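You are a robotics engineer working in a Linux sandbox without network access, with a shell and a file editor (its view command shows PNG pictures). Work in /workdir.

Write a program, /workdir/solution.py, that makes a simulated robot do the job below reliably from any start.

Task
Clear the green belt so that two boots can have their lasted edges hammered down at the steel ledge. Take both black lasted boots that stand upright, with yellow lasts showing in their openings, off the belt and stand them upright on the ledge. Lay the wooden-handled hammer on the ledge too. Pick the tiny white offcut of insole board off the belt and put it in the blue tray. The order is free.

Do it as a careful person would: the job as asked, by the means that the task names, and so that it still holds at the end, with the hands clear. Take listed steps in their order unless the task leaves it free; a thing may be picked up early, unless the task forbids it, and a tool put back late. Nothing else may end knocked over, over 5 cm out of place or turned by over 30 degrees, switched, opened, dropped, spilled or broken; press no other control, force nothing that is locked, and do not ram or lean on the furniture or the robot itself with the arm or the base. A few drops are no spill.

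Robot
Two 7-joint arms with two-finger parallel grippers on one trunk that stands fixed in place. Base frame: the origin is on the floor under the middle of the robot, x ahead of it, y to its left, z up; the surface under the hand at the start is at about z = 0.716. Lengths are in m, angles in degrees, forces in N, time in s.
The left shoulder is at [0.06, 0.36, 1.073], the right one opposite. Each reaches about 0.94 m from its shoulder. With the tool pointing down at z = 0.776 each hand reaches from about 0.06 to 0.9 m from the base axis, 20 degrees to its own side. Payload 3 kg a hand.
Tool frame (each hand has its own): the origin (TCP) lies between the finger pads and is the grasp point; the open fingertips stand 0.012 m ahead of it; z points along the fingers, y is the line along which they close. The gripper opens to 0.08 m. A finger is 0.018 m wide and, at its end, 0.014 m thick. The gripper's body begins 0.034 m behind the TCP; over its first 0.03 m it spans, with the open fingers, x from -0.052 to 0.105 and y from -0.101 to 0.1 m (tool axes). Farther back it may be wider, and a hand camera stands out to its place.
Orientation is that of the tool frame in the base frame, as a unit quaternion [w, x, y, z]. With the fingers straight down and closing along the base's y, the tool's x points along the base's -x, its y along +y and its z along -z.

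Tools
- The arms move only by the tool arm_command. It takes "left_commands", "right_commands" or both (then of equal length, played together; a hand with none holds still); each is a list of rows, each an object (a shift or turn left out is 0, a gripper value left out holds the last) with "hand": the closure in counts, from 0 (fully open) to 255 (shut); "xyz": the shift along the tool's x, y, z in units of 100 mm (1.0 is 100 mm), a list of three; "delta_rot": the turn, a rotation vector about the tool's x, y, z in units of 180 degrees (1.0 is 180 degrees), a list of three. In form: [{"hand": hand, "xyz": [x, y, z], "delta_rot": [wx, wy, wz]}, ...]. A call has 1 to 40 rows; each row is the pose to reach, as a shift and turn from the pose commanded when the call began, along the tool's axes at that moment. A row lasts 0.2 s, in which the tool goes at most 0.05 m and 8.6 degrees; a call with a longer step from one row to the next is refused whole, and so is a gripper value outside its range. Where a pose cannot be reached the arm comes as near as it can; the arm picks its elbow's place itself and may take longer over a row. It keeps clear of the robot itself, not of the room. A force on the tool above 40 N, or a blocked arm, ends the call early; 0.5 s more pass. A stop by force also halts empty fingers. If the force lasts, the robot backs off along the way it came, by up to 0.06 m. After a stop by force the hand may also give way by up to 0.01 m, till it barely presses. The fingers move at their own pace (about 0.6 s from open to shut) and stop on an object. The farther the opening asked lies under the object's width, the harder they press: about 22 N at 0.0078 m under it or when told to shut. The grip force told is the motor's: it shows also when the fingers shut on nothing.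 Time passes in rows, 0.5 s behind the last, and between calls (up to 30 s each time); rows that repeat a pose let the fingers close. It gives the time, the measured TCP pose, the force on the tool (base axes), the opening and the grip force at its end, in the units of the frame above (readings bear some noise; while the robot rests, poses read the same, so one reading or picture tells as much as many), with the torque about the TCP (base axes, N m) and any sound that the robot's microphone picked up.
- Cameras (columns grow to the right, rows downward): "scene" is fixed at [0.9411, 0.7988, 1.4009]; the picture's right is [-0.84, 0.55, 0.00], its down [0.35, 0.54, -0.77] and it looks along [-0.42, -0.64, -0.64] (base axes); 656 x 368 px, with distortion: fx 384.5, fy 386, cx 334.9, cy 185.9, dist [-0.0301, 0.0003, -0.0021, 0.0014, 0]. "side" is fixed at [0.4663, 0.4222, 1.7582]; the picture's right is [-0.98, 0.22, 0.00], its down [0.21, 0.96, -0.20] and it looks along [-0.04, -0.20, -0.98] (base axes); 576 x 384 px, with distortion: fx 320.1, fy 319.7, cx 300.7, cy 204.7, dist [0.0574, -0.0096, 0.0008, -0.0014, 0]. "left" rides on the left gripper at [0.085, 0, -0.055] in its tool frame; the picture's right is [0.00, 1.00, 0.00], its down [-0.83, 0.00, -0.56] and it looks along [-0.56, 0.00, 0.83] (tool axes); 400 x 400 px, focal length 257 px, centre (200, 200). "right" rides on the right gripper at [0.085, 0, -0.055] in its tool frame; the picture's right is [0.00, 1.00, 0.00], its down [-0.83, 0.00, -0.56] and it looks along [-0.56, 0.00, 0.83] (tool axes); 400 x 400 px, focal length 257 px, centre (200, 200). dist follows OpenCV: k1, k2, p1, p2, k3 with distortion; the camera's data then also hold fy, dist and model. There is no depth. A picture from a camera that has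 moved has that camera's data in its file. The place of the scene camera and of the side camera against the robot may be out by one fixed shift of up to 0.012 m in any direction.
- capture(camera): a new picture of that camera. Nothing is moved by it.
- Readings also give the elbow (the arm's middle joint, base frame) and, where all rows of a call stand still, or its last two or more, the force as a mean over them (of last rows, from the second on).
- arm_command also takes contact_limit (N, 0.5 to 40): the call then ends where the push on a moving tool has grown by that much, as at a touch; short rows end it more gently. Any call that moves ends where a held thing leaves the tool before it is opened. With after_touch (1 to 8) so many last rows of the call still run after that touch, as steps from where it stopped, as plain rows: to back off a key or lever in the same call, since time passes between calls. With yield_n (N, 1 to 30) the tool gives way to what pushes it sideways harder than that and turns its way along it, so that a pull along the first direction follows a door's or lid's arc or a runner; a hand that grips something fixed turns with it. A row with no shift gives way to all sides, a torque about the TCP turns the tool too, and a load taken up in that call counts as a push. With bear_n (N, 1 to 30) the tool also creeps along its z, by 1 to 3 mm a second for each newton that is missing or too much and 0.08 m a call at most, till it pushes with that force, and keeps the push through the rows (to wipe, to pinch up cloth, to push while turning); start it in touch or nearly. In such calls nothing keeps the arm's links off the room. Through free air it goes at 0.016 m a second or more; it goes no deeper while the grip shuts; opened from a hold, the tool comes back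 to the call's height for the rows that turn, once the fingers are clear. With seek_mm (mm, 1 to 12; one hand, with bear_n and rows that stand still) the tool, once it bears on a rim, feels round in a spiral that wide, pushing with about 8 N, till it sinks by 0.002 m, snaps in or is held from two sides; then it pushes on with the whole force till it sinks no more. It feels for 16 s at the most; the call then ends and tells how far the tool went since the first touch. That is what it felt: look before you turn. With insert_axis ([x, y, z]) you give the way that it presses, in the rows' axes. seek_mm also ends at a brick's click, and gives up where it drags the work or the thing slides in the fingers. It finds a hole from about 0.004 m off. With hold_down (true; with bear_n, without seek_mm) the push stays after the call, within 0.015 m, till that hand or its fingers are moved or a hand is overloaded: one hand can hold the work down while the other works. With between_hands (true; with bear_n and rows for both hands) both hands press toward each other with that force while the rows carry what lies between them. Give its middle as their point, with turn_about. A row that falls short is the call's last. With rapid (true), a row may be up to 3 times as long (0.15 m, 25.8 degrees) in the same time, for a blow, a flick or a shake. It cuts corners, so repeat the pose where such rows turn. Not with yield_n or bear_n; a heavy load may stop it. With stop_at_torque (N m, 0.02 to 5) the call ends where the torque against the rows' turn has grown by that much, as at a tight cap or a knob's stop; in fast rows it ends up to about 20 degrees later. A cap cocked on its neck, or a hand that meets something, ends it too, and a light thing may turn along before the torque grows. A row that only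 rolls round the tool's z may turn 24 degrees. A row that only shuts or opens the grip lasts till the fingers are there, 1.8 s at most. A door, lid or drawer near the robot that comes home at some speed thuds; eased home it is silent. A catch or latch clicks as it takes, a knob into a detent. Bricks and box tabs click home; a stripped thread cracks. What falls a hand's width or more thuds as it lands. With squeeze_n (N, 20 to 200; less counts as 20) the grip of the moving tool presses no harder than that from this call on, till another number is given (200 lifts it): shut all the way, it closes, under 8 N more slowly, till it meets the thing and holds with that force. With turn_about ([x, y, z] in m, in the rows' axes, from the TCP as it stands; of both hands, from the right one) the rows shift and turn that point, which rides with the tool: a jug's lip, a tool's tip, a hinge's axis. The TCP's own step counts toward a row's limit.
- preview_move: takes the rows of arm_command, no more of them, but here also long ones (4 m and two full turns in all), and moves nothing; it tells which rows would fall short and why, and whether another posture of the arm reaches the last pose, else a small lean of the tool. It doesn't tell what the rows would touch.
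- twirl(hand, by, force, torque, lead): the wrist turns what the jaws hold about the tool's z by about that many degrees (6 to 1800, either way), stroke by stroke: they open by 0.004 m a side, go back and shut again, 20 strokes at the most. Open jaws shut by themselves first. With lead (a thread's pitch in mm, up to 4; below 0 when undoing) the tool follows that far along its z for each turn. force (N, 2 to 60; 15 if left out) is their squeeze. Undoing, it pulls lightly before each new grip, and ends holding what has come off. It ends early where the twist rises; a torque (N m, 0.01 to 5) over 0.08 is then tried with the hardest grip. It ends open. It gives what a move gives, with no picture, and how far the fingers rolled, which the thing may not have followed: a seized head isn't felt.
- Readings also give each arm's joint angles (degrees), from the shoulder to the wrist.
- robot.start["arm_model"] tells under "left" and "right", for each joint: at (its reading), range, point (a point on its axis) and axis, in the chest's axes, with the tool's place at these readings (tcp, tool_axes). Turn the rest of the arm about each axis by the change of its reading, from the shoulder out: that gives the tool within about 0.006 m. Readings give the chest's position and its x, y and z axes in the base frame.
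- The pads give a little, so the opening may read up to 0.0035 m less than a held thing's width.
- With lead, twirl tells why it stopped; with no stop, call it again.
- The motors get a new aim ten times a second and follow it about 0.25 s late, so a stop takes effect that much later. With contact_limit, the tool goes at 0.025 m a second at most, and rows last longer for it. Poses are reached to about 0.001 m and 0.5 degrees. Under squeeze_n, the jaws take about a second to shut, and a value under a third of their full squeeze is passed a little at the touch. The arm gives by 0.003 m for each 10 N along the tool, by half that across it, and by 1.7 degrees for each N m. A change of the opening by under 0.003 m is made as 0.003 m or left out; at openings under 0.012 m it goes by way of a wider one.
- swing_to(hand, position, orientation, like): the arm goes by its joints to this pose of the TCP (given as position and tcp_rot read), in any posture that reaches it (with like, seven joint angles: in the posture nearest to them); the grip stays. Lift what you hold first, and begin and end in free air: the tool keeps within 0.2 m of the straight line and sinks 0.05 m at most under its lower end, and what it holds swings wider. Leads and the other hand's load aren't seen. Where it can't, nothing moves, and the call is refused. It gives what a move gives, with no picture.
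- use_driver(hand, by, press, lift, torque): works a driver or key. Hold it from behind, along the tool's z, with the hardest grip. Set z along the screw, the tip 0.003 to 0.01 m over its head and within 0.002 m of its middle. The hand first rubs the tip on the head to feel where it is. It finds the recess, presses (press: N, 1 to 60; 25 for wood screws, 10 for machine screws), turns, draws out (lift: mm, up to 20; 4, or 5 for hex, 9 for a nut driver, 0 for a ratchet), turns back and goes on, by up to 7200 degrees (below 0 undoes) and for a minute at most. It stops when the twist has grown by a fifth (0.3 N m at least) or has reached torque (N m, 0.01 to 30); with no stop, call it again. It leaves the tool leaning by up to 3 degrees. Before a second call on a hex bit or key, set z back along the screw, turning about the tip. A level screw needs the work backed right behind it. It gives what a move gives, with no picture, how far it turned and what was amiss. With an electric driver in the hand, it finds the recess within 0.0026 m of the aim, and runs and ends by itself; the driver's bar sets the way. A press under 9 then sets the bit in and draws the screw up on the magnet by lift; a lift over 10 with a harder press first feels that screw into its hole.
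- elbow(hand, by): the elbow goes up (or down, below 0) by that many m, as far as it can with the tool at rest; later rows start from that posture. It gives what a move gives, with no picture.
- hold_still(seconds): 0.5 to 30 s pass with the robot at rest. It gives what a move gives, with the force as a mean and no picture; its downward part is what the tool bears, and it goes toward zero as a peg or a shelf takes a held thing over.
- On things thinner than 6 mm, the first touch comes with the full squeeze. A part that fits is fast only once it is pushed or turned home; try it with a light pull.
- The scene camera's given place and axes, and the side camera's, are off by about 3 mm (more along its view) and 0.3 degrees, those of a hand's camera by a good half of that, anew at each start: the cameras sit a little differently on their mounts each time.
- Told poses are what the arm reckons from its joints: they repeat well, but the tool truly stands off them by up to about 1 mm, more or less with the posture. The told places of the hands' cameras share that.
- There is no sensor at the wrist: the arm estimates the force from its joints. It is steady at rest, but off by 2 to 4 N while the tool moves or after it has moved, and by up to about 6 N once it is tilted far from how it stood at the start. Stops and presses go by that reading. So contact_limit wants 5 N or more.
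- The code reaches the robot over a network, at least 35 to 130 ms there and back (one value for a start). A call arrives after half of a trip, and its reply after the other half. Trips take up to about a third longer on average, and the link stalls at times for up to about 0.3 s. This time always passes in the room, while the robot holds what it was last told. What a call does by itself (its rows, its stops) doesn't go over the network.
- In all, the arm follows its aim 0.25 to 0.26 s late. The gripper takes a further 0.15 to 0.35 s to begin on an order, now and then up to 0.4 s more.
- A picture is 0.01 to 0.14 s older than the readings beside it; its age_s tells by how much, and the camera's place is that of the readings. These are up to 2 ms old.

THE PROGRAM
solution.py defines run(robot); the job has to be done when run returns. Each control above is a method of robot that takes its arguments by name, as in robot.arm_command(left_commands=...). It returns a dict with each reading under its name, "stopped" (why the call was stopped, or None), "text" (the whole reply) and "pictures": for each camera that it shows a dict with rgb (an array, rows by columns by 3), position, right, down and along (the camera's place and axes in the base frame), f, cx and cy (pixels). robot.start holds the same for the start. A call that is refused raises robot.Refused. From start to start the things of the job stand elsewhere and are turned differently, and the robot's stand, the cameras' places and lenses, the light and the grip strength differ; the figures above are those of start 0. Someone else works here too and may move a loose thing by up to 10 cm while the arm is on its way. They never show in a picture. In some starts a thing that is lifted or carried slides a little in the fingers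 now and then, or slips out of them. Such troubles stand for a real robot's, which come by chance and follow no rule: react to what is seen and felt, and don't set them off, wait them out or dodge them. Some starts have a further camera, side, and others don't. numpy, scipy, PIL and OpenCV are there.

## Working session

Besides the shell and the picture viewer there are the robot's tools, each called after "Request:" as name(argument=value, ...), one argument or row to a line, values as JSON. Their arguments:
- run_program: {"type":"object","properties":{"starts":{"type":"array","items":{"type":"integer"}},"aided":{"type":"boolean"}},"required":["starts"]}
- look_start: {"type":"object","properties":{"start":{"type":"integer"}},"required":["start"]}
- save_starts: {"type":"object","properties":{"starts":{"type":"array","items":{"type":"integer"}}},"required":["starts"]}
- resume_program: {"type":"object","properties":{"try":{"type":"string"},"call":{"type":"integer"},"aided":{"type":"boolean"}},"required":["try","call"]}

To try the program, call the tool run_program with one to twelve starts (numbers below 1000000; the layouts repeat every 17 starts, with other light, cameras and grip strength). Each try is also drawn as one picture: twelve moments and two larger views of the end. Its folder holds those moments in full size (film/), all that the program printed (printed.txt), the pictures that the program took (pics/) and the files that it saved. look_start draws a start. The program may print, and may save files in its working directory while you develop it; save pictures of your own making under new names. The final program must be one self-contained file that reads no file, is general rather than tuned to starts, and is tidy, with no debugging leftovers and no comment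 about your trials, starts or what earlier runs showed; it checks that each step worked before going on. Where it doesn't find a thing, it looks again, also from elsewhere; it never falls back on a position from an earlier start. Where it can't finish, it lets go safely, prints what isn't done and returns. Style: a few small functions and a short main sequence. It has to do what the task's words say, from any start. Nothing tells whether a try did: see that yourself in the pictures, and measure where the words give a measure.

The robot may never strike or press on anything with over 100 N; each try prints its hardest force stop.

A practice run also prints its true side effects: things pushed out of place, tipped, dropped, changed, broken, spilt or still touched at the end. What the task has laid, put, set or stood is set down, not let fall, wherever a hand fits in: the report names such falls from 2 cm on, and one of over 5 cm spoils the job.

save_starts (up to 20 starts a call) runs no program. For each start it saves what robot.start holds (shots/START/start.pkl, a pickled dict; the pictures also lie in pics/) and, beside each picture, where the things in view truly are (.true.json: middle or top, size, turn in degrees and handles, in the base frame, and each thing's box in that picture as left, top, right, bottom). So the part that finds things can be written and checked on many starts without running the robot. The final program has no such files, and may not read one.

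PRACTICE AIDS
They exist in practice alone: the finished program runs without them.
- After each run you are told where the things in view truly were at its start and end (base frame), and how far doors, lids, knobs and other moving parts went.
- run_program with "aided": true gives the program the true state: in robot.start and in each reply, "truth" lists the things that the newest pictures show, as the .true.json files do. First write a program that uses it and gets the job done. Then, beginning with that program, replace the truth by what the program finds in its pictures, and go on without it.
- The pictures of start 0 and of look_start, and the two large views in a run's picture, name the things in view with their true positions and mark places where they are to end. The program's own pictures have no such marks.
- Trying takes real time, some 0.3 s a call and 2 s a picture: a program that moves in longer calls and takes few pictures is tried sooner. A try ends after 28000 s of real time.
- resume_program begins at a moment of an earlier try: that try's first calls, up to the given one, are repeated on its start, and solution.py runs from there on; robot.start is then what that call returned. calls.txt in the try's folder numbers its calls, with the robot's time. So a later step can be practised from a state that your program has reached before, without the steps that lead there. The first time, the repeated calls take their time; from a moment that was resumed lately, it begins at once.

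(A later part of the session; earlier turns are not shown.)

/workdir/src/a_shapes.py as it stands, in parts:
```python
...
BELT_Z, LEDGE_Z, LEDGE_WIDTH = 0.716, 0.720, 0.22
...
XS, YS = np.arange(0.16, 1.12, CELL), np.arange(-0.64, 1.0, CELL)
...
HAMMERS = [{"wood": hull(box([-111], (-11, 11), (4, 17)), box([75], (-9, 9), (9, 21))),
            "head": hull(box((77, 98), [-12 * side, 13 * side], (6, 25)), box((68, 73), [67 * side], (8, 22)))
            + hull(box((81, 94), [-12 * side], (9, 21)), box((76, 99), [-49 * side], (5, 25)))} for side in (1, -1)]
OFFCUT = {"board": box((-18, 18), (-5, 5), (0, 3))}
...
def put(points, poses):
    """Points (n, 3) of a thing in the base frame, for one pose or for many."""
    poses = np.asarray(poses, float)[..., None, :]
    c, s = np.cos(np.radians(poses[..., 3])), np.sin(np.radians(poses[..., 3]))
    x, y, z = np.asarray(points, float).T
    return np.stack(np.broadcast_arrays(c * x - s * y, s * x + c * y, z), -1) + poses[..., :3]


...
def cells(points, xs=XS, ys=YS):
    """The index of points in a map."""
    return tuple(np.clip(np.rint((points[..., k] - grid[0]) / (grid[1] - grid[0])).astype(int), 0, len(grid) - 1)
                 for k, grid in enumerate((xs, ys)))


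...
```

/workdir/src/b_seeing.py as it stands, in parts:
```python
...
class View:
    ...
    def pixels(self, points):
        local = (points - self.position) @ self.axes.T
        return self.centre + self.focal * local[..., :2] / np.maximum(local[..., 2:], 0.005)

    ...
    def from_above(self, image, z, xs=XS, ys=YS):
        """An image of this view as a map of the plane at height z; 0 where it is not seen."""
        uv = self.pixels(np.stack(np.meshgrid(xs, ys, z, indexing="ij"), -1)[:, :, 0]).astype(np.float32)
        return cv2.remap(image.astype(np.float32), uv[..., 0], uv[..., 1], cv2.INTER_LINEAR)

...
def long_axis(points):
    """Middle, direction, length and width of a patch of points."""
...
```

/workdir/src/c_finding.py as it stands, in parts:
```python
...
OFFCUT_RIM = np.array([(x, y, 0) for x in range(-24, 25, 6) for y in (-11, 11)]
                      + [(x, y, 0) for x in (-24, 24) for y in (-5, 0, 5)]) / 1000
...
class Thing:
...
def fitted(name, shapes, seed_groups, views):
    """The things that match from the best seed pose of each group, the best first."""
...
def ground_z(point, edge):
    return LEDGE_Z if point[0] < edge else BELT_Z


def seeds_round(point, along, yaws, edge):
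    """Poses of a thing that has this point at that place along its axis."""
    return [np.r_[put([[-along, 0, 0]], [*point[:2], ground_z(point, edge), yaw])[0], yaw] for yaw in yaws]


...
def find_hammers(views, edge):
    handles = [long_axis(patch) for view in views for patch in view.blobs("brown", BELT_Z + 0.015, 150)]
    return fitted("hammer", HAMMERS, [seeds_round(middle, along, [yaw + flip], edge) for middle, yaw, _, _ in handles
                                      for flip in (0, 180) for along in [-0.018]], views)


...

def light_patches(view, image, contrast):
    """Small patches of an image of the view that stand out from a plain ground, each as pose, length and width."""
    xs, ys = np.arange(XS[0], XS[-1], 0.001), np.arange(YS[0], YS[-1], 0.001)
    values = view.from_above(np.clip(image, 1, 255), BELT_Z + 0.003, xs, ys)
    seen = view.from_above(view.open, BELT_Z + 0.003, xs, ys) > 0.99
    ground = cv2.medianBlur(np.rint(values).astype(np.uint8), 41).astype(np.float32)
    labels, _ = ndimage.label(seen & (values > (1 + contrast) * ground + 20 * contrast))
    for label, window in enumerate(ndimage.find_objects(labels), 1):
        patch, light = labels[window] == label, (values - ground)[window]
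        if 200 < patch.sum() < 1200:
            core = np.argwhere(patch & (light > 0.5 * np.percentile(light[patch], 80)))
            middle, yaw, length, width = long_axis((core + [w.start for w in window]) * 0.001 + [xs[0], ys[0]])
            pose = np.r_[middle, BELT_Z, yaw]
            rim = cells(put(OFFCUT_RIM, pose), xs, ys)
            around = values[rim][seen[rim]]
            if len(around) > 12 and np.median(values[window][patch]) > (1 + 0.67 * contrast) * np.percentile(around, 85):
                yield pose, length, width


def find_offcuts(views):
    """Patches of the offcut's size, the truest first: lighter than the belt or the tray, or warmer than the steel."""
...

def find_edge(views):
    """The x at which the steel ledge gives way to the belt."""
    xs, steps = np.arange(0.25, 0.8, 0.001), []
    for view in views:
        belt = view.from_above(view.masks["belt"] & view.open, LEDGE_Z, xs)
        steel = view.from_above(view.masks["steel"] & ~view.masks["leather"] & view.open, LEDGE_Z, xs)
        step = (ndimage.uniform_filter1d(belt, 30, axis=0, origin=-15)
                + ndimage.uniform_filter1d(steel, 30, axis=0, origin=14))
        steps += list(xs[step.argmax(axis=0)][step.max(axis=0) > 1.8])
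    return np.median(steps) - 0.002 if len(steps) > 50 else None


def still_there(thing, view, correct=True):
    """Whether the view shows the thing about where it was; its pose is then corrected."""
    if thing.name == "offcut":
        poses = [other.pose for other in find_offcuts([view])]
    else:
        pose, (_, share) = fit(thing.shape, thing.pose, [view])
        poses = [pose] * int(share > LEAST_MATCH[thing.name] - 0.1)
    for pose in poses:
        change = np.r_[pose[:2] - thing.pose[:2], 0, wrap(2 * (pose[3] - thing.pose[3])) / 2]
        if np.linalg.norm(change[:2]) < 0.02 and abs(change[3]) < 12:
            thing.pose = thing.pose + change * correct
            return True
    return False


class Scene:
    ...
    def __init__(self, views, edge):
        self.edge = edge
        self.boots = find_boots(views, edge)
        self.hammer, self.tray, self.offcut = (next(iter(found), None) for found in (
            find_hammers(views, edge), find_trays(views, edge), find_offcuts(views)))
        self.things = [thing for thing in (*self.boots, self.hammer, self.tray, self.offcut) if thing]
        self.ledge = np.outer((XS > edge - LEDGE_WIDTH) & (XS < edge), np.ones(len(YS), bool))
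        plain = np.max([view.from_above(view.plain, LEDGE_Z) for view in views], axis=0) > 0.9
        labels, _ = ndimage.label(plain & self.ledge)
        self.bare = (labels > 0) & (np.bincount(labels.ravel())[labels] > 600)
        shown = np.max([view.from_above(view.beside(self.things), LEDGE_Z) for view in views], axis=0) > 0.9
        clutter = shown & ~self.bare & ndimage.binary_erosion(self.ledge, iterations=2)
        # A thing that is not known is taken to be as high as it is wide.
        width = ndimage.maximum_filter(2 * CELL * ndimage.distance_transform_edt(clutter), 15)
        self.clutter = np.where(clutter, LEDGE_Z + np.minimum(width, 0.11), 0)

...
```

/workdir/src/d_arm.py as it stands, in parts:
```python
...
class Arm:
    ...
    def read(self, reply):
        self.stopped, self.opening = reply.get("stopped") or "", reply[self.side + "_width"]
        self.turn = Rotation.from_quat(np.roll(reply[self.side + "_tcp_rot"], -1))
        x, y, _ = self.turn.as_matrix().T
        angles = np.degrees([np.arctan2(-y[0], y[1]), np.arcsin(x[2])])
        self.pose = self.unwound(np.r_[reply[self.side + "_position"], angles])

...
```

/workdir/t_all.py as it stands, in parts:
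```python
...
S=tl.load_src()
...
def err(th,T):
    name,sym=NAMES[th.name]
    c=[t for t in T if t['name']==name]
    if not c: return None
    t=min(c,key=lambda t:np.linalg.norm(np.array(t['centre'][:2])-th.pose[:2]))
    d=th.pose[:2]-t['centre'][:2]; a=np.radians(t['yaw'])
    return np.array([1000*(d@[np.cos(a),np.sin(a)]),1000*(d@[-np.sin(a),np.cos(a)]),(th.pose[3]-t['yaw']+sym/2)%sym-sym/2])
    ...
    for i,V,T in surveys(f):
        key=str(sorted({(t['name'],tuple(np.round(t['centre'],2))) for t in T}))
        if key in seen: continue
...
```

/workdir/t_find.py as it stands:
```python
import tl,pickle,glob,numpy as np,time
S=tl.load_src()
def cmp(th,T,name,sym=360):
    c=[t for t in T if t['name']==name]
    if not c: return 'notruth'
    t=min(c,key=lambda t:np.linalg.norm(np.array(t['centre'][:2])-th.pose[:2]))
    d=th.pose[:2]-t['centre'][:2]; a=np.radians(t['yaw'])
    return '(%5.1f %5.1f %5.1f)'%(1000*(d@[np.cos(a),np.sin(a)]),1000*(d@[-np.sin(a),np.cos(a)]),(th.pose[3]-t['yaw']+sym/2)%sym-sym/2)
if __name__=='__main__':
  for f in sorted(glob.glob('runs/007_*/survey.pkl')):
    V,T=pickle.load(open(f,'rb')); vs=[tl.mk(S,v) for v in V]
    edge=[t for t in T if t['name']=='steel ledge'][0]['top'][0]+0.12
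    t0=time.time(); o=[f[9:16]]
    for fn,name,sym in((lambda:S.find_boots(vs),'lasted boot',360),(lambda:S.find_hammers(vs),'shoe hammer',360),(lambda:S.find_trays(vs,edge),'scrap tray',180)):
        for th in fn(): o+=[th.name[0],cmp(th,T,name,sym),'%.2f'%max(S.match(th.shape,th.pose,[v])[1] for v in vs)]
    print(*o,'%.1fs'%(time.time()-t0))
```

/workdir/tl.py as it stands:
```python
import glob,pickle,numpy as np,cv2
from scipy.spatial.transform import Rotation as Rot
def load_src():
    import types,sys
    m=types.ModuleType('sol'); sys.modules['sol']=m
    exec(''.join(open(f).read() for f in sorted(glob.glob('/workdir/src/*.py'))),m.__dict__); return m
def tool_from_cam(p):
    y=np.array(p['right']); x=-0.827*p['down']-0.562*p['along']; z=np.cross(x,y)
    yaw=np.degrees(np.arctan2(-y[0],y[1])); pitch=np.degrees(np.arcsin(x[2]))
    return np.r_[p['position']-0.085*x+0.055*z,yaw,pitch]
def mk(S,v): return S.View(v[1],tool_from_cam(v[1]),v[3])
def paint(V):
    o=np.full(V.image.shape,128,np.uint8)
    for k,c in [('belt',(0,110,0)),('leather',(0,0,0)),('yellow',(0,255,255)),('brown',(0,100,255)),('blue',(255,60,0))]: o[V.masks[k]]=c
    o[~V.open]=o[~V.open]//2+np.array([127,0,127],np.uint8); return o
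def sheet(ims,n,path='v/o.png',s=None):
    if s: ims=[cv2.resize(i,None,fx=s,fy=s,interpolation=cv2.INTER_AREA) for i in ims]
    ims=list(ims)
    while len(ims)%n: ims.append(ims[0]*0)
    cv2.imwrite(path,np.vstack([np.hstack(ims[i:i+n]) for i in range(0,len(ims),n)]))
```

```bash
cd /workdir && sed -i "s/2))) for t in T}))/2))) for t in T if 'centre' in t}))/" t_all.py; (python t_all.py runs/007_*/survey.pkl runs/014_start{5,9}/views.pkl > v/a.txt 2>&1 &  python t_all.py runs/014_start{13,4}/views.pkl runs/01[0-2]*/views.pkl > v/b.txt 2>&1; wait); cat v/a.txt v/b.txt
```

```text
007_start17 0 4 b(1 -1 -1) b(1 0 -1) h(-0 -8 -0) t(-0 3 -2) o(2 -0 -1)  3.6s
007_start19 0 4 b(-4 -2 -1) b(0 4 -2) h(5 -10 -0) t(-1 -4 0) o(3 -3 -0)  4.1s
007_start20 0 4 b(-3 1 -2) b(-2 0 -2) h(3 -9 -0) t(-0 -3 0) o(0 1 -0)  3.4s
007_start22 0 4 b(1 0 -1) b(-1 -1 -1) h(-2 -9 -1) t(-0 3 -2) o(3 -2 -0)  3.4s
007_start23 0 4 b(-3 2 -2) b(2 0 -0) h(3 -11 -1) t(4 2 1) o(2 0 -0)  4.3s
007_start24 0 4 b(-0 4 -1) b(1 -0 -2) h(1 -8 -1) t(2 3 -2) o(2 -2 -0)  3.1s
007_start27 0 4 b(-1 -0 -1) b(0 -0 -1) h(-0 -12 -0) t(-0 -1 -1) o(2 -2 1)  3.7s
007_start28 0 4 b(-3 -3 -2) b(4 -2 -2) h(-1 -8 -1) t(-0 1 0) o(3 -1 -1)  4.6s
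007_start29 0 4 b(2 0 -2) b(-1 1 -0) h(-1 -10 -1) t(-2 1 -1) o(1 -0 -1)  4.3s
007_start30 0 4 b(1 3 -0) b(-2 -1 -1) h(2 -9 0) t(-1 -5 0) o(1 0 -0)  3.2s
007_start31 0 4 b(-1 -0 -1) b(3 2 -0) h(1 -8 -0) t(-3 -5 -1) o(-2 -3 -0)  3.2s
007_start33 0 4 b(0 2 -1) b(1 2 -0) h(-0 -9 -1) t(0 4 0) o(-1 1 -0)  3.7s
014_start5/ 0 5 b(0 -1 -1) b(-0 1 -0) h(1 -10 -1) t(3 1 1) o(-1 1 0)  4.4s
014_start5/ 7 5 b(1 -2 -0) b(-3 -0 2) h(1 -10 -1) t(3 2 1) o(-0 0 0)  5.1s
014_start5/ 15 5 b(1 -1 -0) b(-3 -1 1) h(2 -9 0) t(3 1 1) o(-1 0 1)  4.7s
014_start5/ 23 5 b(1 -1 -1) b(-3 -0 1) h(3 -9 0) t(3 1 1) o(-1 1 -0)  5.6s
014_start5/ 31 5 b(1 -1 -0) b(-2 -0 2) h(1 -10 -0) t(2 1 2) o(-1 1 0)  4.8s
014_start9/ 0 5 b(-1 1 -1) b(2 1 -0) h(-1 -6 0) t(-3 1 -1) o(1 -0 -0)  4.4s
014_start9/ 8 5 b(-1 1 -1) b(1 -1 -0) h(-1 -6 0) t(-3 1 -1) o(1 -0 0)  4.1s
014_start9/ 16 5 b(-2 2 -1) b(0 -2 0) h(-1 -6 0) t(-4 1 -1) o(1 -0 -0)  4.2s
014_start9/ 24 5 b(-2 2 -1) b(-0 -1 0) h(1 -9 -1) t(-3 1 -1) o(1 -1 -0)  3.7s
014_start9/ 32 5 b(-2 2 -1) b(1 -1 0) h(1 -9 -1) t(-3 2 -1) o(-0 -1 -0)  3.7s
014_start13 0 5 b(1 -1 -1) b(-1 3 -1) h(2 -11 0) t(-4 -2 -0) o(-2 -1 -1)  4.1s
014_start13 15 5 b(0 -1 -1) b(-1 3 0) h(2 -11 0) t(-4 -1 0) o(-1 -1 -0)  5.2s
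014_start13 23 5 b(-2 3 0) b(0 -2 -1) h(2 -11 0) t(-3 -1 0) o(-1 -1 0)  4.3s
014_start13 31 5 b(-2 1 -2) b(-0 -1 -1) h(1 -10 0) t(-1 -1 -0) o(-2 -1 0)  3.6s
014_start13 39 5 b(-2 2 -1) b(0 -2 -2) h(3 -10 -0) t(-5 -1 -0) o(-2 -1 -1)  3.6s
014_start13 55 5 b(-2 2 -2) b(0 -2 -1) h(3 -11 0) t(-3 -1 -0) o(-1 -1 -1)  3.5s
014_start13 79 5 b(-2 1 -1) b(-1 -2 -2) h(3 -10 0) t(-3 -1 0) o(-1 -1 1)  3.3s
014_start13 94 11 b(-4 3 -2) b(0 -2 -1) h(2 -10 -1) t(-2 -2 -0) o(0 -1 0)  9.3s
014_start4/ 0 5 b(-1 -1 -2) b(5 -1 -1) h(3 -10 1) t(-0 2 -0) o(2 -3 0)  7.0s
014_start4/ 8 5 b(-1 -0 -2) b(0 0 -1) h(1 -10 0) t(0 2 -1) o(1 -3 0)  5.3s
014_start4/ 16 5 b(-1 -0 -1) b(-1 -0 -1) h(1 -10 -0) t(2 2 -0) o(1 -3 0)  5.1s
014_start4/ 24 5 b(-1 0 -0) b(-1 1 -1) h(1 -9 -0) t(1 2 0) o(1 -3 0)  4.8s
014_start4/ 31 5 b(-1 -0 -1) b(0 0 -0) h(2 -9 -0) t(1 3 1) o(0 -4 -1)  5.1s
010_start0/ 0 5 b(3 1 -0) b(1 4 -0) h(-0 -9 -0) t(0 2 2) o(1 2 -0)  3.9s
010_start0/ 8 5 b(4 0 -1) b(-4 2 -2) h(-0 -10 0) t(1 -2 0) o(0 0 -0)  4.1s
010_start0/ 16 5 b(-2 -3 -0) b(-3 2 -1) h(-1 -9 -0) t(-0 1 1) o(1 1 0)  4.2s
010_start0/ 24 5 b(-1 -3 -0) b(-4 1 -0) h(2 -9 -1) t(1 1 1) o(1 1 -0)  3.8s
010_start0/ 33 5 b(-0 -3 -1) b(-3 1 -1) h(2 -9 -0) t(0 1 4) o(-1 1 -0)  4.0s
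```

```bash
cd /workdir && cat > t_fp.py <<'E'
import tl,pickle,glob,numpy as np,sys
from t_all import S,err
for f in sys.argv[1:]:
    D=pickle.load(open(f,'rb'))
    V=[(*v[:2],D[1],v[3]) for v in D[0]] if f.endswith('survey.pkl') else D
    tp=miss=0
    for i,v in enumerate(V[:110]):
        w=tl.mk(S,v); c=S.find_offcuts([w]); ok=False
        for th in c:
            e=err(th,v[2] or [])
            if e is None or np.hypot(*e[:2])>12: print('  FP',f[5:16],i,th.pose.round(3),round(th.score,2),None if e is None else e.round(0))
            else: ok=True
        t=[t for t in v[2] or [] if t['name']=='insole offcut']
        if t and t[0]['centre'][2]<0.73:
            u=w.pixels(np.array(t[0]['centre']))
            if 12<u[0]<388 and 12<u[1]<388 and w.open[int(u[1]),int(u[0])]:
                tp+=ok; miss+=not ok
                if not ok and t[0]['centre'][2]>0.719: print('  miss',f[5:16],i,t[0]['centre'],u.round())
    print(f[5:16],tp,miss,flush=True)
E
(python t_fp.py runs/007_*/survey.pkl runs/014_start{5,9}/views.pkl > v/a.txt 2>&1 &  python t_fp.py runs/014_start{13,4}/views.pkl runs/01[0-2]*/views.pkl > v/b.txt 2>&1; wait); cat v/a.txt v/b.txt
```

```text
007_start17 2 0
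  FP 007_start19 0 [ 0.281 -0.168  0.716 88.87 ] -0.99 [ 24. 547. -33.]
007_start19 3 0
007_start20 3 0
007_start22 1 0
  FP 007_start23 1 [ 0.511  0.135  0.716 92.506] -1.1 [  11. -117.   31.]
007_start23 3 0
007_start24 4 0
  FP 007_start27 0 [ 0.355 -0.182  0.716 63.403] -1.27 [-490.   -5.   23.]
007_start27 2 1
007_start28 2 0
007_start29 4 0
007_start30 2 0
007_start31 2 0
007_start33 2 0
  FP 014_start5/ 0 [ 0.301 -0.177  0.716 67.213] -0.75 [ 203. -254.  -37.]
  FP 014_start5/ 7 [ 0.301 -0.177  0.716 61.319] -1.05 [ 202. -254.  -43.]
  FP 014_start5/ 16 [ 0.252  0.167  0.716 90.349] -1.26 [-143. -218.  -14.]
  FP 014_start5/ 20 [  0.328   0.654   0.716 116.271] -0.61 [-597.  -26.   12.]
  FP 014_start5/ 30 [  0.432   0.486   0.716 120.654] -0.74 [-297.  150.   21.]
  FP 014_start5/ 31 [ 0.302 -0.177  0.716 62.193] -0.91 [333. -94. -38.]
014_start5/ 10 0
  FP 014_start9/ 6 [ 1.05   0.165  0.716 92.517] -1.05 [-423.  332.   25.]
  FP 014_start9/ 16 [ 0.298 -0.18   0.716 69.021] -1.27 [ 178. -236.    1.]
  FP 014_start9/ 17 [  0.228   0.368   0.716 102.337] -0.77 [-304. -507.   34.]
  FP 014_start9/ 24 [ 0.299 -0.179  0.716 62.744] -1.2 [ 177. -236.   -5.]
014_start9/ 15 0
  FP 014_start13 56 [ 0.464 -0.263  0.716 85.267] -0.9 [297. 446.  68.]
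  miss 014_start13 95 [0.391, 0.268, 0.721] [280. 128.]
  miss 014_start13 98 [0.391, 0.268, 0.721] [ 50. 127.]
014_start13 55 2
  FP 014_start4/ 4 [  0.278   0.48    0.716 127.492] -0.77 [102. 601.  64.]
  FP 014_start4/ 15 [  0.558   0.18    0.716 113.22 ] -0.62 [-38. 216.  50.]
  FP 014_start4/ 16 [ 0.355 -0.133  0.716 63.868] -0.89 [-409.  254.    1.]
  FP 014_start4/ 16 [ 0.299  0.141  0.716 75.104] -0.95 [-190.  428.   12.]
014_start4/ 19 0
  FP 010_start0/ 5 [7.61000e-01 3.20000e-02 7.16000e-01 1.05463e+02] -0.46 [ 83. 140.  77.]
  FP 010_start0/ 6 [ 7.66000e-01 -2.10000e-02  7.16000e-01 -1.79083e+02] -0.67 [104. 188. -27.]
  FP 010_start0/ 24 [ 0.298  0.135  0.716 72.79 ] -0.51 [ 443. -169.   45.]
  FP 010_start0/ 28 [  0.274   0.481   0.716 123.562] -0.66 [ 303. -485.  -84.]
  FP 010_start0/ 28 [ 0.281  0.598  0.716 54.416] -1.29 [ 241. -586.   26.]
  FP 010_start0/ 29 [ 0.343 -0.119  0.716 68.006] -0.85 [523.  77.  40.]
  FP 010_start0/ 33 [ 0.298  0.143  0.716 75.181] -0.48 [103. -71.  55.]
010_start0/ 19 4
```

```bash
cd /workdir && python - <<'E'
from tl import *
S=load_src()
np.set_printoptions(linewidth=220,suppress=True)
V=pickle.load(open('runs/014_start13/views.pkl','rb'))
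ims=[]
for i in (95,98,102):
    v=mk(S,V[i]); xs=np.arange(0.36,0.43,0.001); ys=np.arange(0.268-0.02,0.268+0.02,0.001)
    m=v.from_above(v.image,0.722,xs,ys)
    p=m[22:42].mean(0)
    print(i); print(p[::2].T.round(0)); print((100*p[::2,0]/p[::2,2]).round(0)); print((100*p[::2,1]/p[::2,2]).round(0))
    r,g,b=v.image.transpose(2,0,1)
    w=(r+g)/2/(b+1)
    ims.append(cv2.resize(np.clip((w-0.75)*1000,0,255).astype(np.uint8),None,fx=1.3,fy=1.3))
sheet(ims,3)
E
```

```text
95
[[114. 115. 115. 113. 112. 111. 112. 110. 106. 110. 114. 113. 111. 111. 117. 119. 119. 120. 121. 123. 124.]
 [136. 137. 136. 134. 133. 132. 132. 130. 125. 128. 132. 131. 129. 130. 136. 139. 140. 141. 142. 144. 145.]
 [151. 151. 151. 149. 148. 146. 146. 142. 133. 134. 136. 134. 134. 138. 148. 153. 154. 155. 156. 158. 159.]]
[76. 76. 76. 76. 76. 76. 77. 78. 80. 83. 84. 84. 83. 80. 79. 78. 77. 78. 78. 78. 78.]
[90. 90. 90. 90. 90. 90. 91. 92. 94. 96. 97. 97. 96. 94. 92. 91. 91. 91. 91. 91. 91.]
98
[[109. 108. 107. 106. 105. 106. 107. 110. 111. 111. 107.  99.  91.  95.  99. 101. 101. 102. 104. 105. 105.]
 [130. 129. 128. 127. 126. 126. 126. 128. 129. 128. 124. 115. 108. 113. 119. 120. 121. 123. 124. 126. 126.]
 [144. 143. 142. 141. 139. 139. 137. 136. 135. 132. 128. 121. 116. 124. 131. 133. 134. 136. 138. 139. 140.]]
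[76. 75. 75. 75. 75. 76. 78. 80. 83. 84. 84. 81. 78. 76. 76. 75. 75. 75. 75. 75. 75.]
[90. 90. 90. 90. 90. 91. 92. 94. 96. 97. 97. 95. 93. 91. 90. 90. 90. 90. 90. 90. 90.]
102
[[ 81.  81.  80.  80.  80.  78.  76.  76.  91. 113. 117. 117. 117. 101.  80.  79.  82.  84.  86.  87.  88.]
 [ 95.  95.  95.  95.  94.  92.  90.  90. 105. 128. 132. 132. 132. 115.  94.  93.  96.  98. 100. 102. 103.]
 [107. 108. 107. 107. 106. 104. 102. 100. 112. 132. 136. 136. 136. 121. 104. 105. 108. 111. 114. 115. 117.]]
[75. 75. 75. 75. 75. 75. 75. 76. 81. 85. 86. 86. 86. 83. 77. 76. 76. 76. 76. 76. 75.]
[88. 88. 88. 89. 88. 88. 88. 89. 93. 97. 97. 97. 97. 95. 90. 89. 88. 88. 88. 89. 88.]
```

View /workdir/v/o.png

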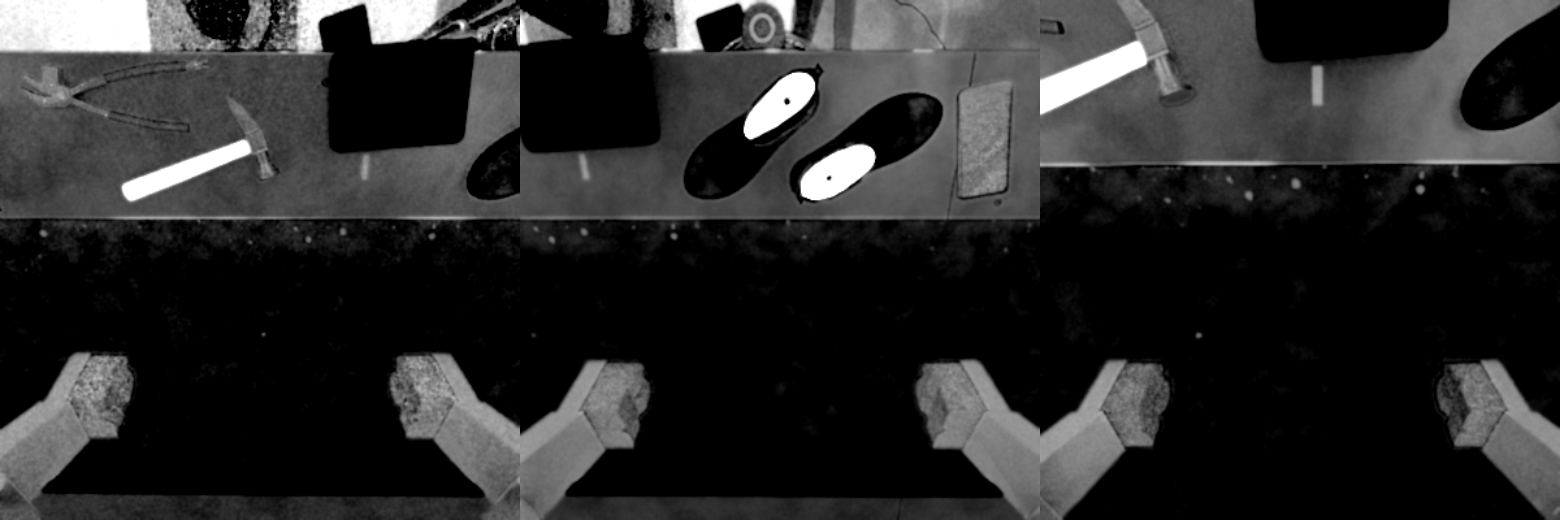

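```bash
cd /workdir && python - <<'E'
p='src/c_finding.py'; s=open(p).read()
a=s.index('def light_patches('); b=s.index('def find_edge(')
s=s[:a]+'''def light_patches(view, image, contrast, setting):
    """Small patches that stand out in an image of the view and lie in that setting, each as pose, length and width."""
    xs, ys = np.arange(XS[0], XS[-1], 0.001), np.arange(YS[0], YS[-1], 0.001)
    values, seen, setting = (view.from_above(layer, BELT_Z + 0.003, xs, ys) for layer in (image, view.open, setting))
    ground = cv2.medianBlur(np.clip(np.rint(values), 1, 255).astype(np.uint8), 41).astype(np.float32)
    labels, _ = ndimage.label((seen > 0.99) & (values > (1 + contrast) * ground))
    for label, window in enumerate(ndimage.find_objects(labels), 1):
        patch, light = labels[window] == label, (values - ground)[window]
        if 200 < patch.sum() < 1200:
            core = np.argwhere(patch & (light > 0.5 * np.percentile(light[patch], 80)))
            middle, yaw, length, width = long_axis((core + [w.start for w in window]) * 0.001 + [xs[0], ys[0]])
            pose = np.r_[middle, BELT_Z, yaw]
            rim = cells(put(OFFCUT_RIM, pose), xs, ys)
            around = values[rim][(seen[rim] > 0.99) & (setting[rim] > 0.5)]
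            if len(around) > 14 and np.median(values[window][patch]) > (1 + 0.6 * contrast) * np.percentile(around, 85):
                yield pose, length, width


def find_offcuts(views):
    """Patches of the offcut's size, the truest first: lighter than the belt or the tray, or warmer than the steel."""
    found = []
    for view in views:
        r, g, b = view.image.transpose(2, 0, 1)
        steel = view.masks["steel"] & ~view.masks["leather"] & ~view.masks["blue"]
        for cue, doubt in (((r + 20, 0.3, view.open), 0), ((100 * (r + g) / (b + 1), 0.04, steel), 0.3)):
            for pose, length, width in light_patches(view, *cue):
                error = np.hypot((length - 0.036) / 0.005, (width - 0.0102) / 0.0028)
                found += [Thing("offcut", OFFCUT, pose, -error - doubt)] * int(error < 1)
    return sorted(found, key=lambda thing: -thing.score)


'''+s[b:]
open(p,'w').write(s)
E
sed -i 's/^for f in/np.set_printoptions(suppress=True)\nfor f in/' t_fp.py
(python t_fp.py runs/007_*/survey.pkl runs/014_start{5,9}/views.pkl > v/a.txt 2>&1 &  python t_fp.py runs/014_start{13,4}/views.pkl runs/01[0-2]*/views.pkl > v/b.txt 2>&1; wait); cat v/a.txt v/b.txt
```

```text
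007_start17 2 0
007_start19 3 0
007_start20 3 0
007_start22 1 0
  FP 007_start23 0 [ 0.291 -0.277  0.716 92.828] -0.81 [ 478. -117.   31.]
  FP 007_start23 0 [ 0.367 -0.105  0.716 70.318] -1.22 [ 290. -131.    8.]
007_start23 3 0
007_start24 4 0
007_start27 2 1
007_start28 2 0
007_start29 4 0
007_start30 2 0
007_start31 2 0
007_start33 2 0
  FP 014_start5/ 0 [ 0.301 -0.177  0.716 65.433] -0.72 [ 203. -254.  -39.]
  FP 014_start5/ 20 [  0.328   0.654   0.716 116.271] -0.61 [-597.  -26.   12.]
  FP 014_start5/ 30 [  0.432   0.485   0.716 120.714] -0.79 [-297.  150.   21.]
  FP 014_start5/ 31 [ 0.302 -0.177  0.716 61.02 ] -0.66 [332. -93. -39.]
014_start5/ 10 0
  FP 014_start9/ 17 [  0.228   0.368   0.716 102.337] -0.77 [-304. -507.   34.]
014_start9/ 15 0
  FP 014_start13 15 [ 0.316 -0.101  0.716 69.961] -1.25 [543. 101.  42.]
014_start13 57 0
  FP 014_start4/ 4 [  0.278   0.48    0.716 127.492] -0.77 [102. 601.  64.]
  FP 014_start4/ 24 [ 0.351 -0.182  0.716 54.106] -1.21 [-455.  236.   -9.]
014_start4/ 19 0
  FP 010_start0/ 5 [  0.761   0.032   0.716 105.463] -0.46 [ 83. 140.  77.]
  FP 010_start0/ 16 [ 0.353 -0.177  0.716 64.931] -0.81 [542. 132.  37.]
  FP 010_start0/ 25 [   0.416   -0.071    0.716 -144.646] -1.09 [436.  69.   7.]
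  FP 010_start0/ 28 [  0.274   0.481   0.716 123.562] -0.66 [ 303. -485.  -84.]
  FP 010_start0/ 33 [ 0.351 -0.18   0.716 63.177] -0.92 [163. 250.  43.]
010_start0/ 19 4
```

```bash
cd /workdir && cat > t_fp2.py <<'E'
from tl import *
from t_all import S,err
np.set_printoptions(suppress=True,precision=2)
L=[('007_start23/survey',0),('014_start5/views',0),('014_start5/views',20),('014_start5/views',30),('014_start9/views',17),('014_start13/views',15),('014_start4/views',4),('014_start4/views',24),('010_start0/views',5),('010_start0/views',16),('010_start0/views',25),('010_start0/views',28),('014_start13/views',95),('014_start9/views',33)]
ims=[]
for f,i in L:
    D=pickle.load(open(f'runs/{f}.pkl','rb'))
    v=(*D[0][i][:2],D[1],D[0][i][3]) if 'survey' in f else D[i]
    w=mk(S,v)
    for th in S.find_offcuts([w]):
        e=err(th,v[2]); u=w.pixels(th.pose[:3]+[0,0,0.003]); ok=e is not None and np.hypot(*e[:2])<12
        col=w.image[int(round(u[1])),int(round(u[0]))]
        print(len(ims),f,i,ok,round(th.score,2),col.round(),(col[:2]/col[2]))
        c=cv2.getRectSubPix(np.clip(w.image,0,255).astype(np.uint8)[...,::-1],(60,60),tuple(map(float,u))); c=cv2.resize(c,(180,180),interpolation=cv2.INTER_CUBIC)
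        cv2.putText(c,f'{len(ims)} {ok}',(2,12),0,0.5,(0,255,255)); ims.append(c)
sheet(ims,8)
E
python t_fp2.py
```

```text
0 007_start23/survey 0 True -0.16 [142. 162. 164.] [0.86 0.99]
1 007_start23/survey 0 False -0.81 [39. 36. 35.] [1.09 1.01]
2 007_start23/survey 0 False -1.22 [ 95. 104. 111.] [0.86 0.94]
3 014_start5/views 0 True -0.14 [153. 165. 168.] [0.91 0.98]
4 014_start5/views 0 False -0.72 [82. 88. 95.] [0.86 0.93]
5 014_start5/views 20 True -0.08 [150. 166. 170.] [0.89 0.98]
6 014_start5/views 20 False -0.61 [126. 103.  72.] [1.74 1.42]
7 014_start5/views 30 False -0.79 [268. 346. 356.] [0.75 0.97]
8 014_start9/views 17 True -0.39 [151. 171. 177.] [0.85 0.97]
9 014_start9/views 17 False -0.77 [ 93.  99. 107.] [0.87 0.92]
10 014_start13/views 15 False -1.25 [ 83.  97. 103.] [0.8  0.94]
11 014_start4/views 4 False -0.77 [52. 58. 61.] [0.85 0.95]
12 014_start4/views 24 False -1.21 [75. 82. 89.] [0.84 0.93]
13 010_start0/views 5 False -0.46 [119. 133. 142.] [0.83 0.94]
14 010_start0/views 5 True -0.59 [149. 171. 174.] [0.85 0.98]
15 010_start0/views 16 False -0.81 [67. 75. 80.] [0.84 0.94]
16 010_start0/views 25 True -0.17 [150. 168. 171.] [0.88 0.98]
17 010_start0/views 25 False -1.09 [78. 86. 91.] [0.85 0.94]
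18 010_start0/views 28 False -0.66 [45. 48. 52.] [0.87 0.93]
19 014_start13/views 95 True -0.91 [117. 135. 137.] [0.86 0.99]
20 014_start9/views 33 True -0.04 [143. 161. 165.] [0.87 0.98]
```

View /workdir/v/o.png

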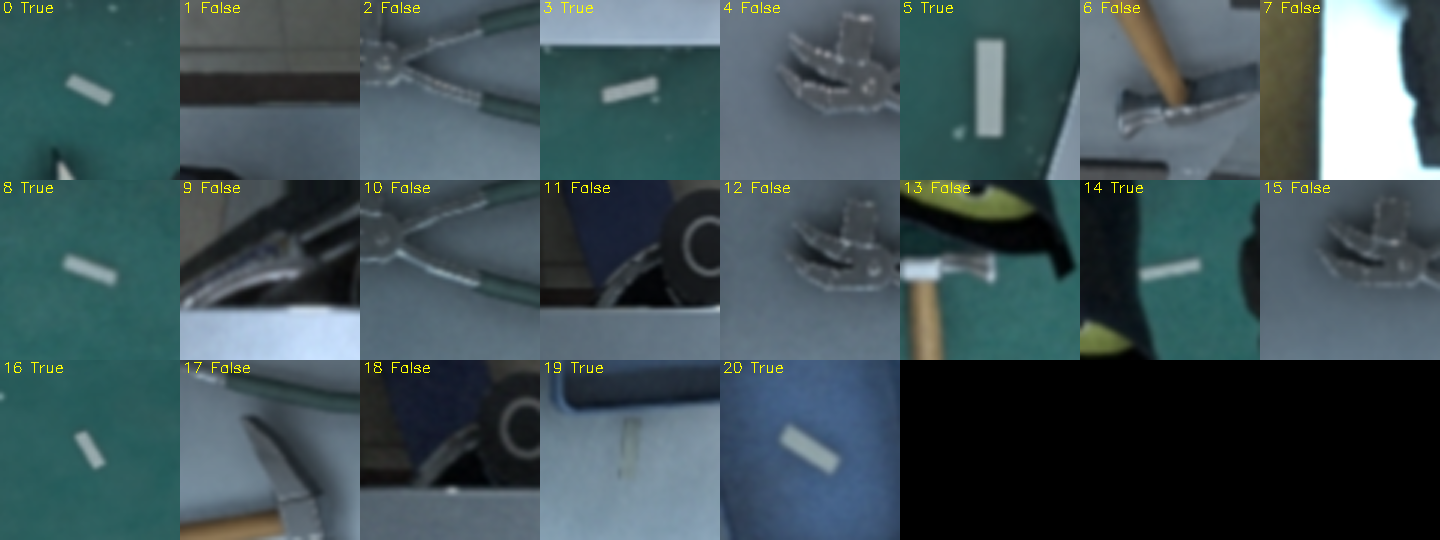

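```bash
cd /workdir && python - <<'E'
p='src/c_finding.py'; s=open(p).read()
a=s.index('def light_patches('); b=s.index('def find_edge(')
s=s[:a]+'''def light_patches(view, z, image, contrast, setting):
    """Small patches at height z that stand out in an image and lie in that setting, each as pose, length and width."""
    xs, ys = np.arange(XS[0], XS[-1], 0.001), np.arange(YS[0], YS[-1], 0.001)
    values, seen, setting = (view.from_above(layer, z + 0.003, xs, ys) for layer in (image, view.open, setting))
    ground = cv2.medianBlur(np.clip(np.rint(values), 1, 255).astype(np.uint8), 41).astype(np.float32)
    labels, _ = ndimage.label((seen > 0.99) & (values > (1 + contrast) * ground))
    for label, window in enumerate(ndimage.find_objects(labels), 1):
        patch, light = labels[window] == label, (values - ground)[window]
        if 200 < patch.sum() < 1200:
            core = np.argwhere(patch & (light > 0.5 * np.percentile(light[patch], 80)))
            middle, yaw, length, width = long_axis((core + [w.start for w in window]) * 0.001 + [xs[0], ys[0]])
            pose = np.r_[middle, z, yaw]
            rim = cells(put(OFFCUT_RIM, pose), xs, ys)
            around = values[rim][(seen[rim] > 0.99) & (setting[rim] > 0.5)]
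            if len(around) > 12 and np.median(values[window][patch]) > (1 + 0.6 * contrast) * np.percentile(around, 85):
                yield pose, length, width


def offcut_patches(view, z):
    """Patches of the offcut's size that are lighter than the belt or the tray, or warmer than the steel."""
    r, g, b = view.image.transpose(2, 0, 1)
    steel = view.masks["steel"] & ~view.masks["leather"] & ~view.masks["blue"]
    for cue in ((r + 20, 0.3, view.open), (100 * (r + g) / (b + 1), 0.04, steel)):
        for pose, length, width in light_patches(view, z, *cue):
            error = np.hypot((length - 0.036) / 0.005, (width - 0.0102) / 0.0028)
            if error < 1:
                yield Thing("offcut", OFFCUT, pose, 1 - error)


def find_offcuts(views, edge):
    """Patches of the offcut's size and colour, first the one that the views agree on best."""
    found = []
    for view in views:
        for thing in offcut_patches(view, BELT_Z):
            middle = view.pixels(put(np.linspace([-0.01, 0, 0.003], [0.01, 0, 0.003], 5), thing.pose))
            r, g, b = view.image[tuple(np.clip(np.rint(middle[:, ::-1]), 0, len(view.image) - 1).astype(int).T)].mean(0)
            if g > 95 and 0.955 < g / b < 1.05 and 0.76 < r / b < 1 and thing.pose[0] > edge - LEDGE_WIDTH:
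                thing.pose[2] = ground_z(thing.pose, edge)
                found.append(thing)
    return sorted(found, key=lambda thing: -thing.score - sum(
        other.score for other in found if np.linalg.norm(other.pose[:2] - thing.pose[:2]) < 0.015))


'''+s[b:]
s=s.replace("for other in find_offcuts([view])]","for other in offcut_patches(view, thing.pose[2])]").replace("find_offcuts(views)))","find_offcuts(views, edge)))")
s=s.replace('''    return fitted("hammer", HAMMERS, [seeds_round(middle, along, [yaw + flip], edge) for middle, yaw, _, _ in handles
                                      for flip in (0, 180) for along in [-0.018]], views)''','''    return fitted("hammer", HAMMERS, [seeds_round(middle, -0.018, [yaw + flip], edge)
                                      for middle, yaw, _, _ in handles for flip in (0, 180)], views)''')
open(p,'w').write(s)
E
sed -i 's/S.find_offcuts(\[w\])/S.find_offcuts([w],0.467)/' t_fp.py t_fp2.py
(python t_fp.py runs/007_*/survey.pkl runs/014_start{5,9}/views.pkl > v/a.txt 2>&1 &  python t_fp.py runs/014_start{13,4}/views.pkl runs/01[0-2]*/views.pkl > v/b.txt 2>&1; wait); cat v/a.txt v/b.txt | paste -sd' '; cat t_close.py | head -30
```

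```text
007_start17 2 0 007_start19 3 0 007_start20 3 0 007_start22 1 0 007_start23 3 0 007_start24 4 0 007_start27 2 1 007_start28 2 0 007_start29 4 0 007_start30 2 0 007_start31 2 0 007_start33 2 0 014_start5/ 10 0 014_start9/ 15 0 014_start13 57 0 014_start4/ 19 0 010_start0/ 19 4
import tl,pickle,glob,numpy as np,time
from t_find import cmp,S
rng=np.random.default_rng(0)
for f in sorted(glob.glob('runs/006_*/views.pkl')):
    V=pickle.load(open(f,'rb')); print(f)
    for i,v in enumerate(V):
        w=v[0].split()
        if w[0] not in('over','hover','low','at') or 'offcut' in v[0]: continue
        name='lasted boot' if 'boot' in v[0] else 'shoe hammer'; W=tl.mk(S,v); tp=tl.tool_from_cam(v[1])
        c=[t for t in v[2] if t['name']==name]
        if not c: print('  ',i,v[0],'not in view'); continue
        t=min(c,key=lambda t:np.linalg.norm(np.array(t['centre'][:2])-tp[:2]))
        shape=S.BOOT if 'boot' in name else S.HAMMERS[0]
        p=np.r_[S.put([[0,-0.009*('hammer' in name),0]],[*t['centre'][:2],S.BELT_Z,t['yaw']])[0],t['yaw']]
        q,(sc,sh)=S.fit(shape,p+np.r_[rng.normal(0,0.004,2),0,rng.normal(0,2)],[W])
        o=[]
        for d in ([.04,0],[-.04,0],[0,.04]):
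            p2=np.r_[S.put([[*d,0]],p)[0],p[3]]; q2,(_,s2)=S.fit(shape,p2,[W]); o.append('%2.0f/%2.0f/%.2f'%(1000*np.linalg.norm(q2[:2]-p2[:2]),abs(q2[3]-p2[3]),s2))
        print('  ',i,w[0],name[-6:],'cam@%s'%('heel' if abs(S.wrap(tp[3]-t['yaw']))<90 else 'toe '),cmp(S.Thing('',shape,q),[t],name),'%.2f'%sh,'| wrong seeds drift',*o)
```

```bash
cd /workdir && python - <<'E'
import pickle,glob,numpy as np,cv2
np.set_printoptions(suppress=True,linewidth=200)
for f in sorted(glob.glob('runs/*/q.pkl')):
    Q=[q for q in pickle.load(open(f,'rb')) if q[1]=='left']
    print(f)
    last=None
    for q in sorted(Q,key=lambda q:-q[3][1])[:3]+[q for q in Q if 'blocked' in (q[7] or '')][:2]:
        print('   ',round(q[0]),'elbow',np.round(q[3],3),'tcp',np.round(q[4],3),np.round(q[2]),'BLOCK' if 'blocked' in (q[7] or '') else '')
a=cv2.imread('start0/pics/000_scene.png'); b=cv2.imread('start0/pics/000_side.png')
cv2.imwrite('v/o.png',np.hstack([cv2.resize(a,None,fx=480/368,fy=480/368)[:480],cv2.resize(b,None,fx=1.25,fy=1.25)]))
E
```

```text
runs/010_start0/q.pkl
    48 elbow [0.184 0.455 1.36 ] tcp [0.397 0.645 0.813] [ -35.   14.   -4.  148.    3.   18. -162.] 
    49 elbow [0.184 0.455 1.36 ] tcp [0.397 0.645 0.813] [ -35.   14.   -4.  148.    3.   18. -162.] 
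    47 elbow [0.183 0.455 1.36 ] tcp [0.397 0.645 0.814] [ -36.   14.   -4.  148.    4.   18. -163.] 
runs/014_start13/q.pkl
    118 elbow [0.189 0.437 1.363] tcp [0.38  0.637 0.811] [ -22.   13.  -16.  151.   13.   16. -111.] 
    119 elbow [0.189 0.437 1.363] tcp [0.38  0.637 0.811] [ -22.   13.  -16.  151.   13.   16. -111.] 
    702 elbow [0.28  0.433 1.303] tcp [0.695 0.599 1.081] [-17.  31.  -3.  72.  -2.  86. -20.] 
runs/014_start4/q.pkl
    48 elbow [0.193 0.445 1.359] tcp [0.397 0.645 0.812] [-26.  14. -12. 148.  10.  18.  12.] 
    50 elbow [0.194 0.445 1.359] tcp [0.397 0.645 0.812] [-26.  14. -12. 148.  10.  18.  12.] 
    45 elbow [0.182 0.438 1.366] tcp [0.397 0.645 0.827] [-25.  12. -14. 148.   8.  20.  14.] 
runs/014_start5/q.pkl
    93 elbow [0.228 0.48  1.326] tcp [0.342 0.605 0.735] [ -36.   25.   -0.  155.   22.    0. -118.] 
    94 elbow [0.228 0.48  1.326] tcp [0.342 0.605 0.735] [ -36.   25.   -0.  155.   22.    0. -118.] 
    90 elbow [0.218 0.467 1.338] tcp [0.342 0.605 0.751] [ -33.   21.   -3.  156.   22.    3. -118.] 
runs/014_start9/q.pkl
    52 elbow [0.176 0.44  1.368] tcp [0.349 0.645 0.812] [-24.  11. -17. 154.  14.  15.   5.] 
    51 elbow [0.177 0.439 1.368] tcp [0.349 0.645 0.812] [-24.  11. -18. 154.  13.  15.   6.] 
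    48 elbow [0.161 0.433 1.375] tcp [0.349 0.645 0.827] [-22.   8. -20. 155.   9.  18.   9.] 
```

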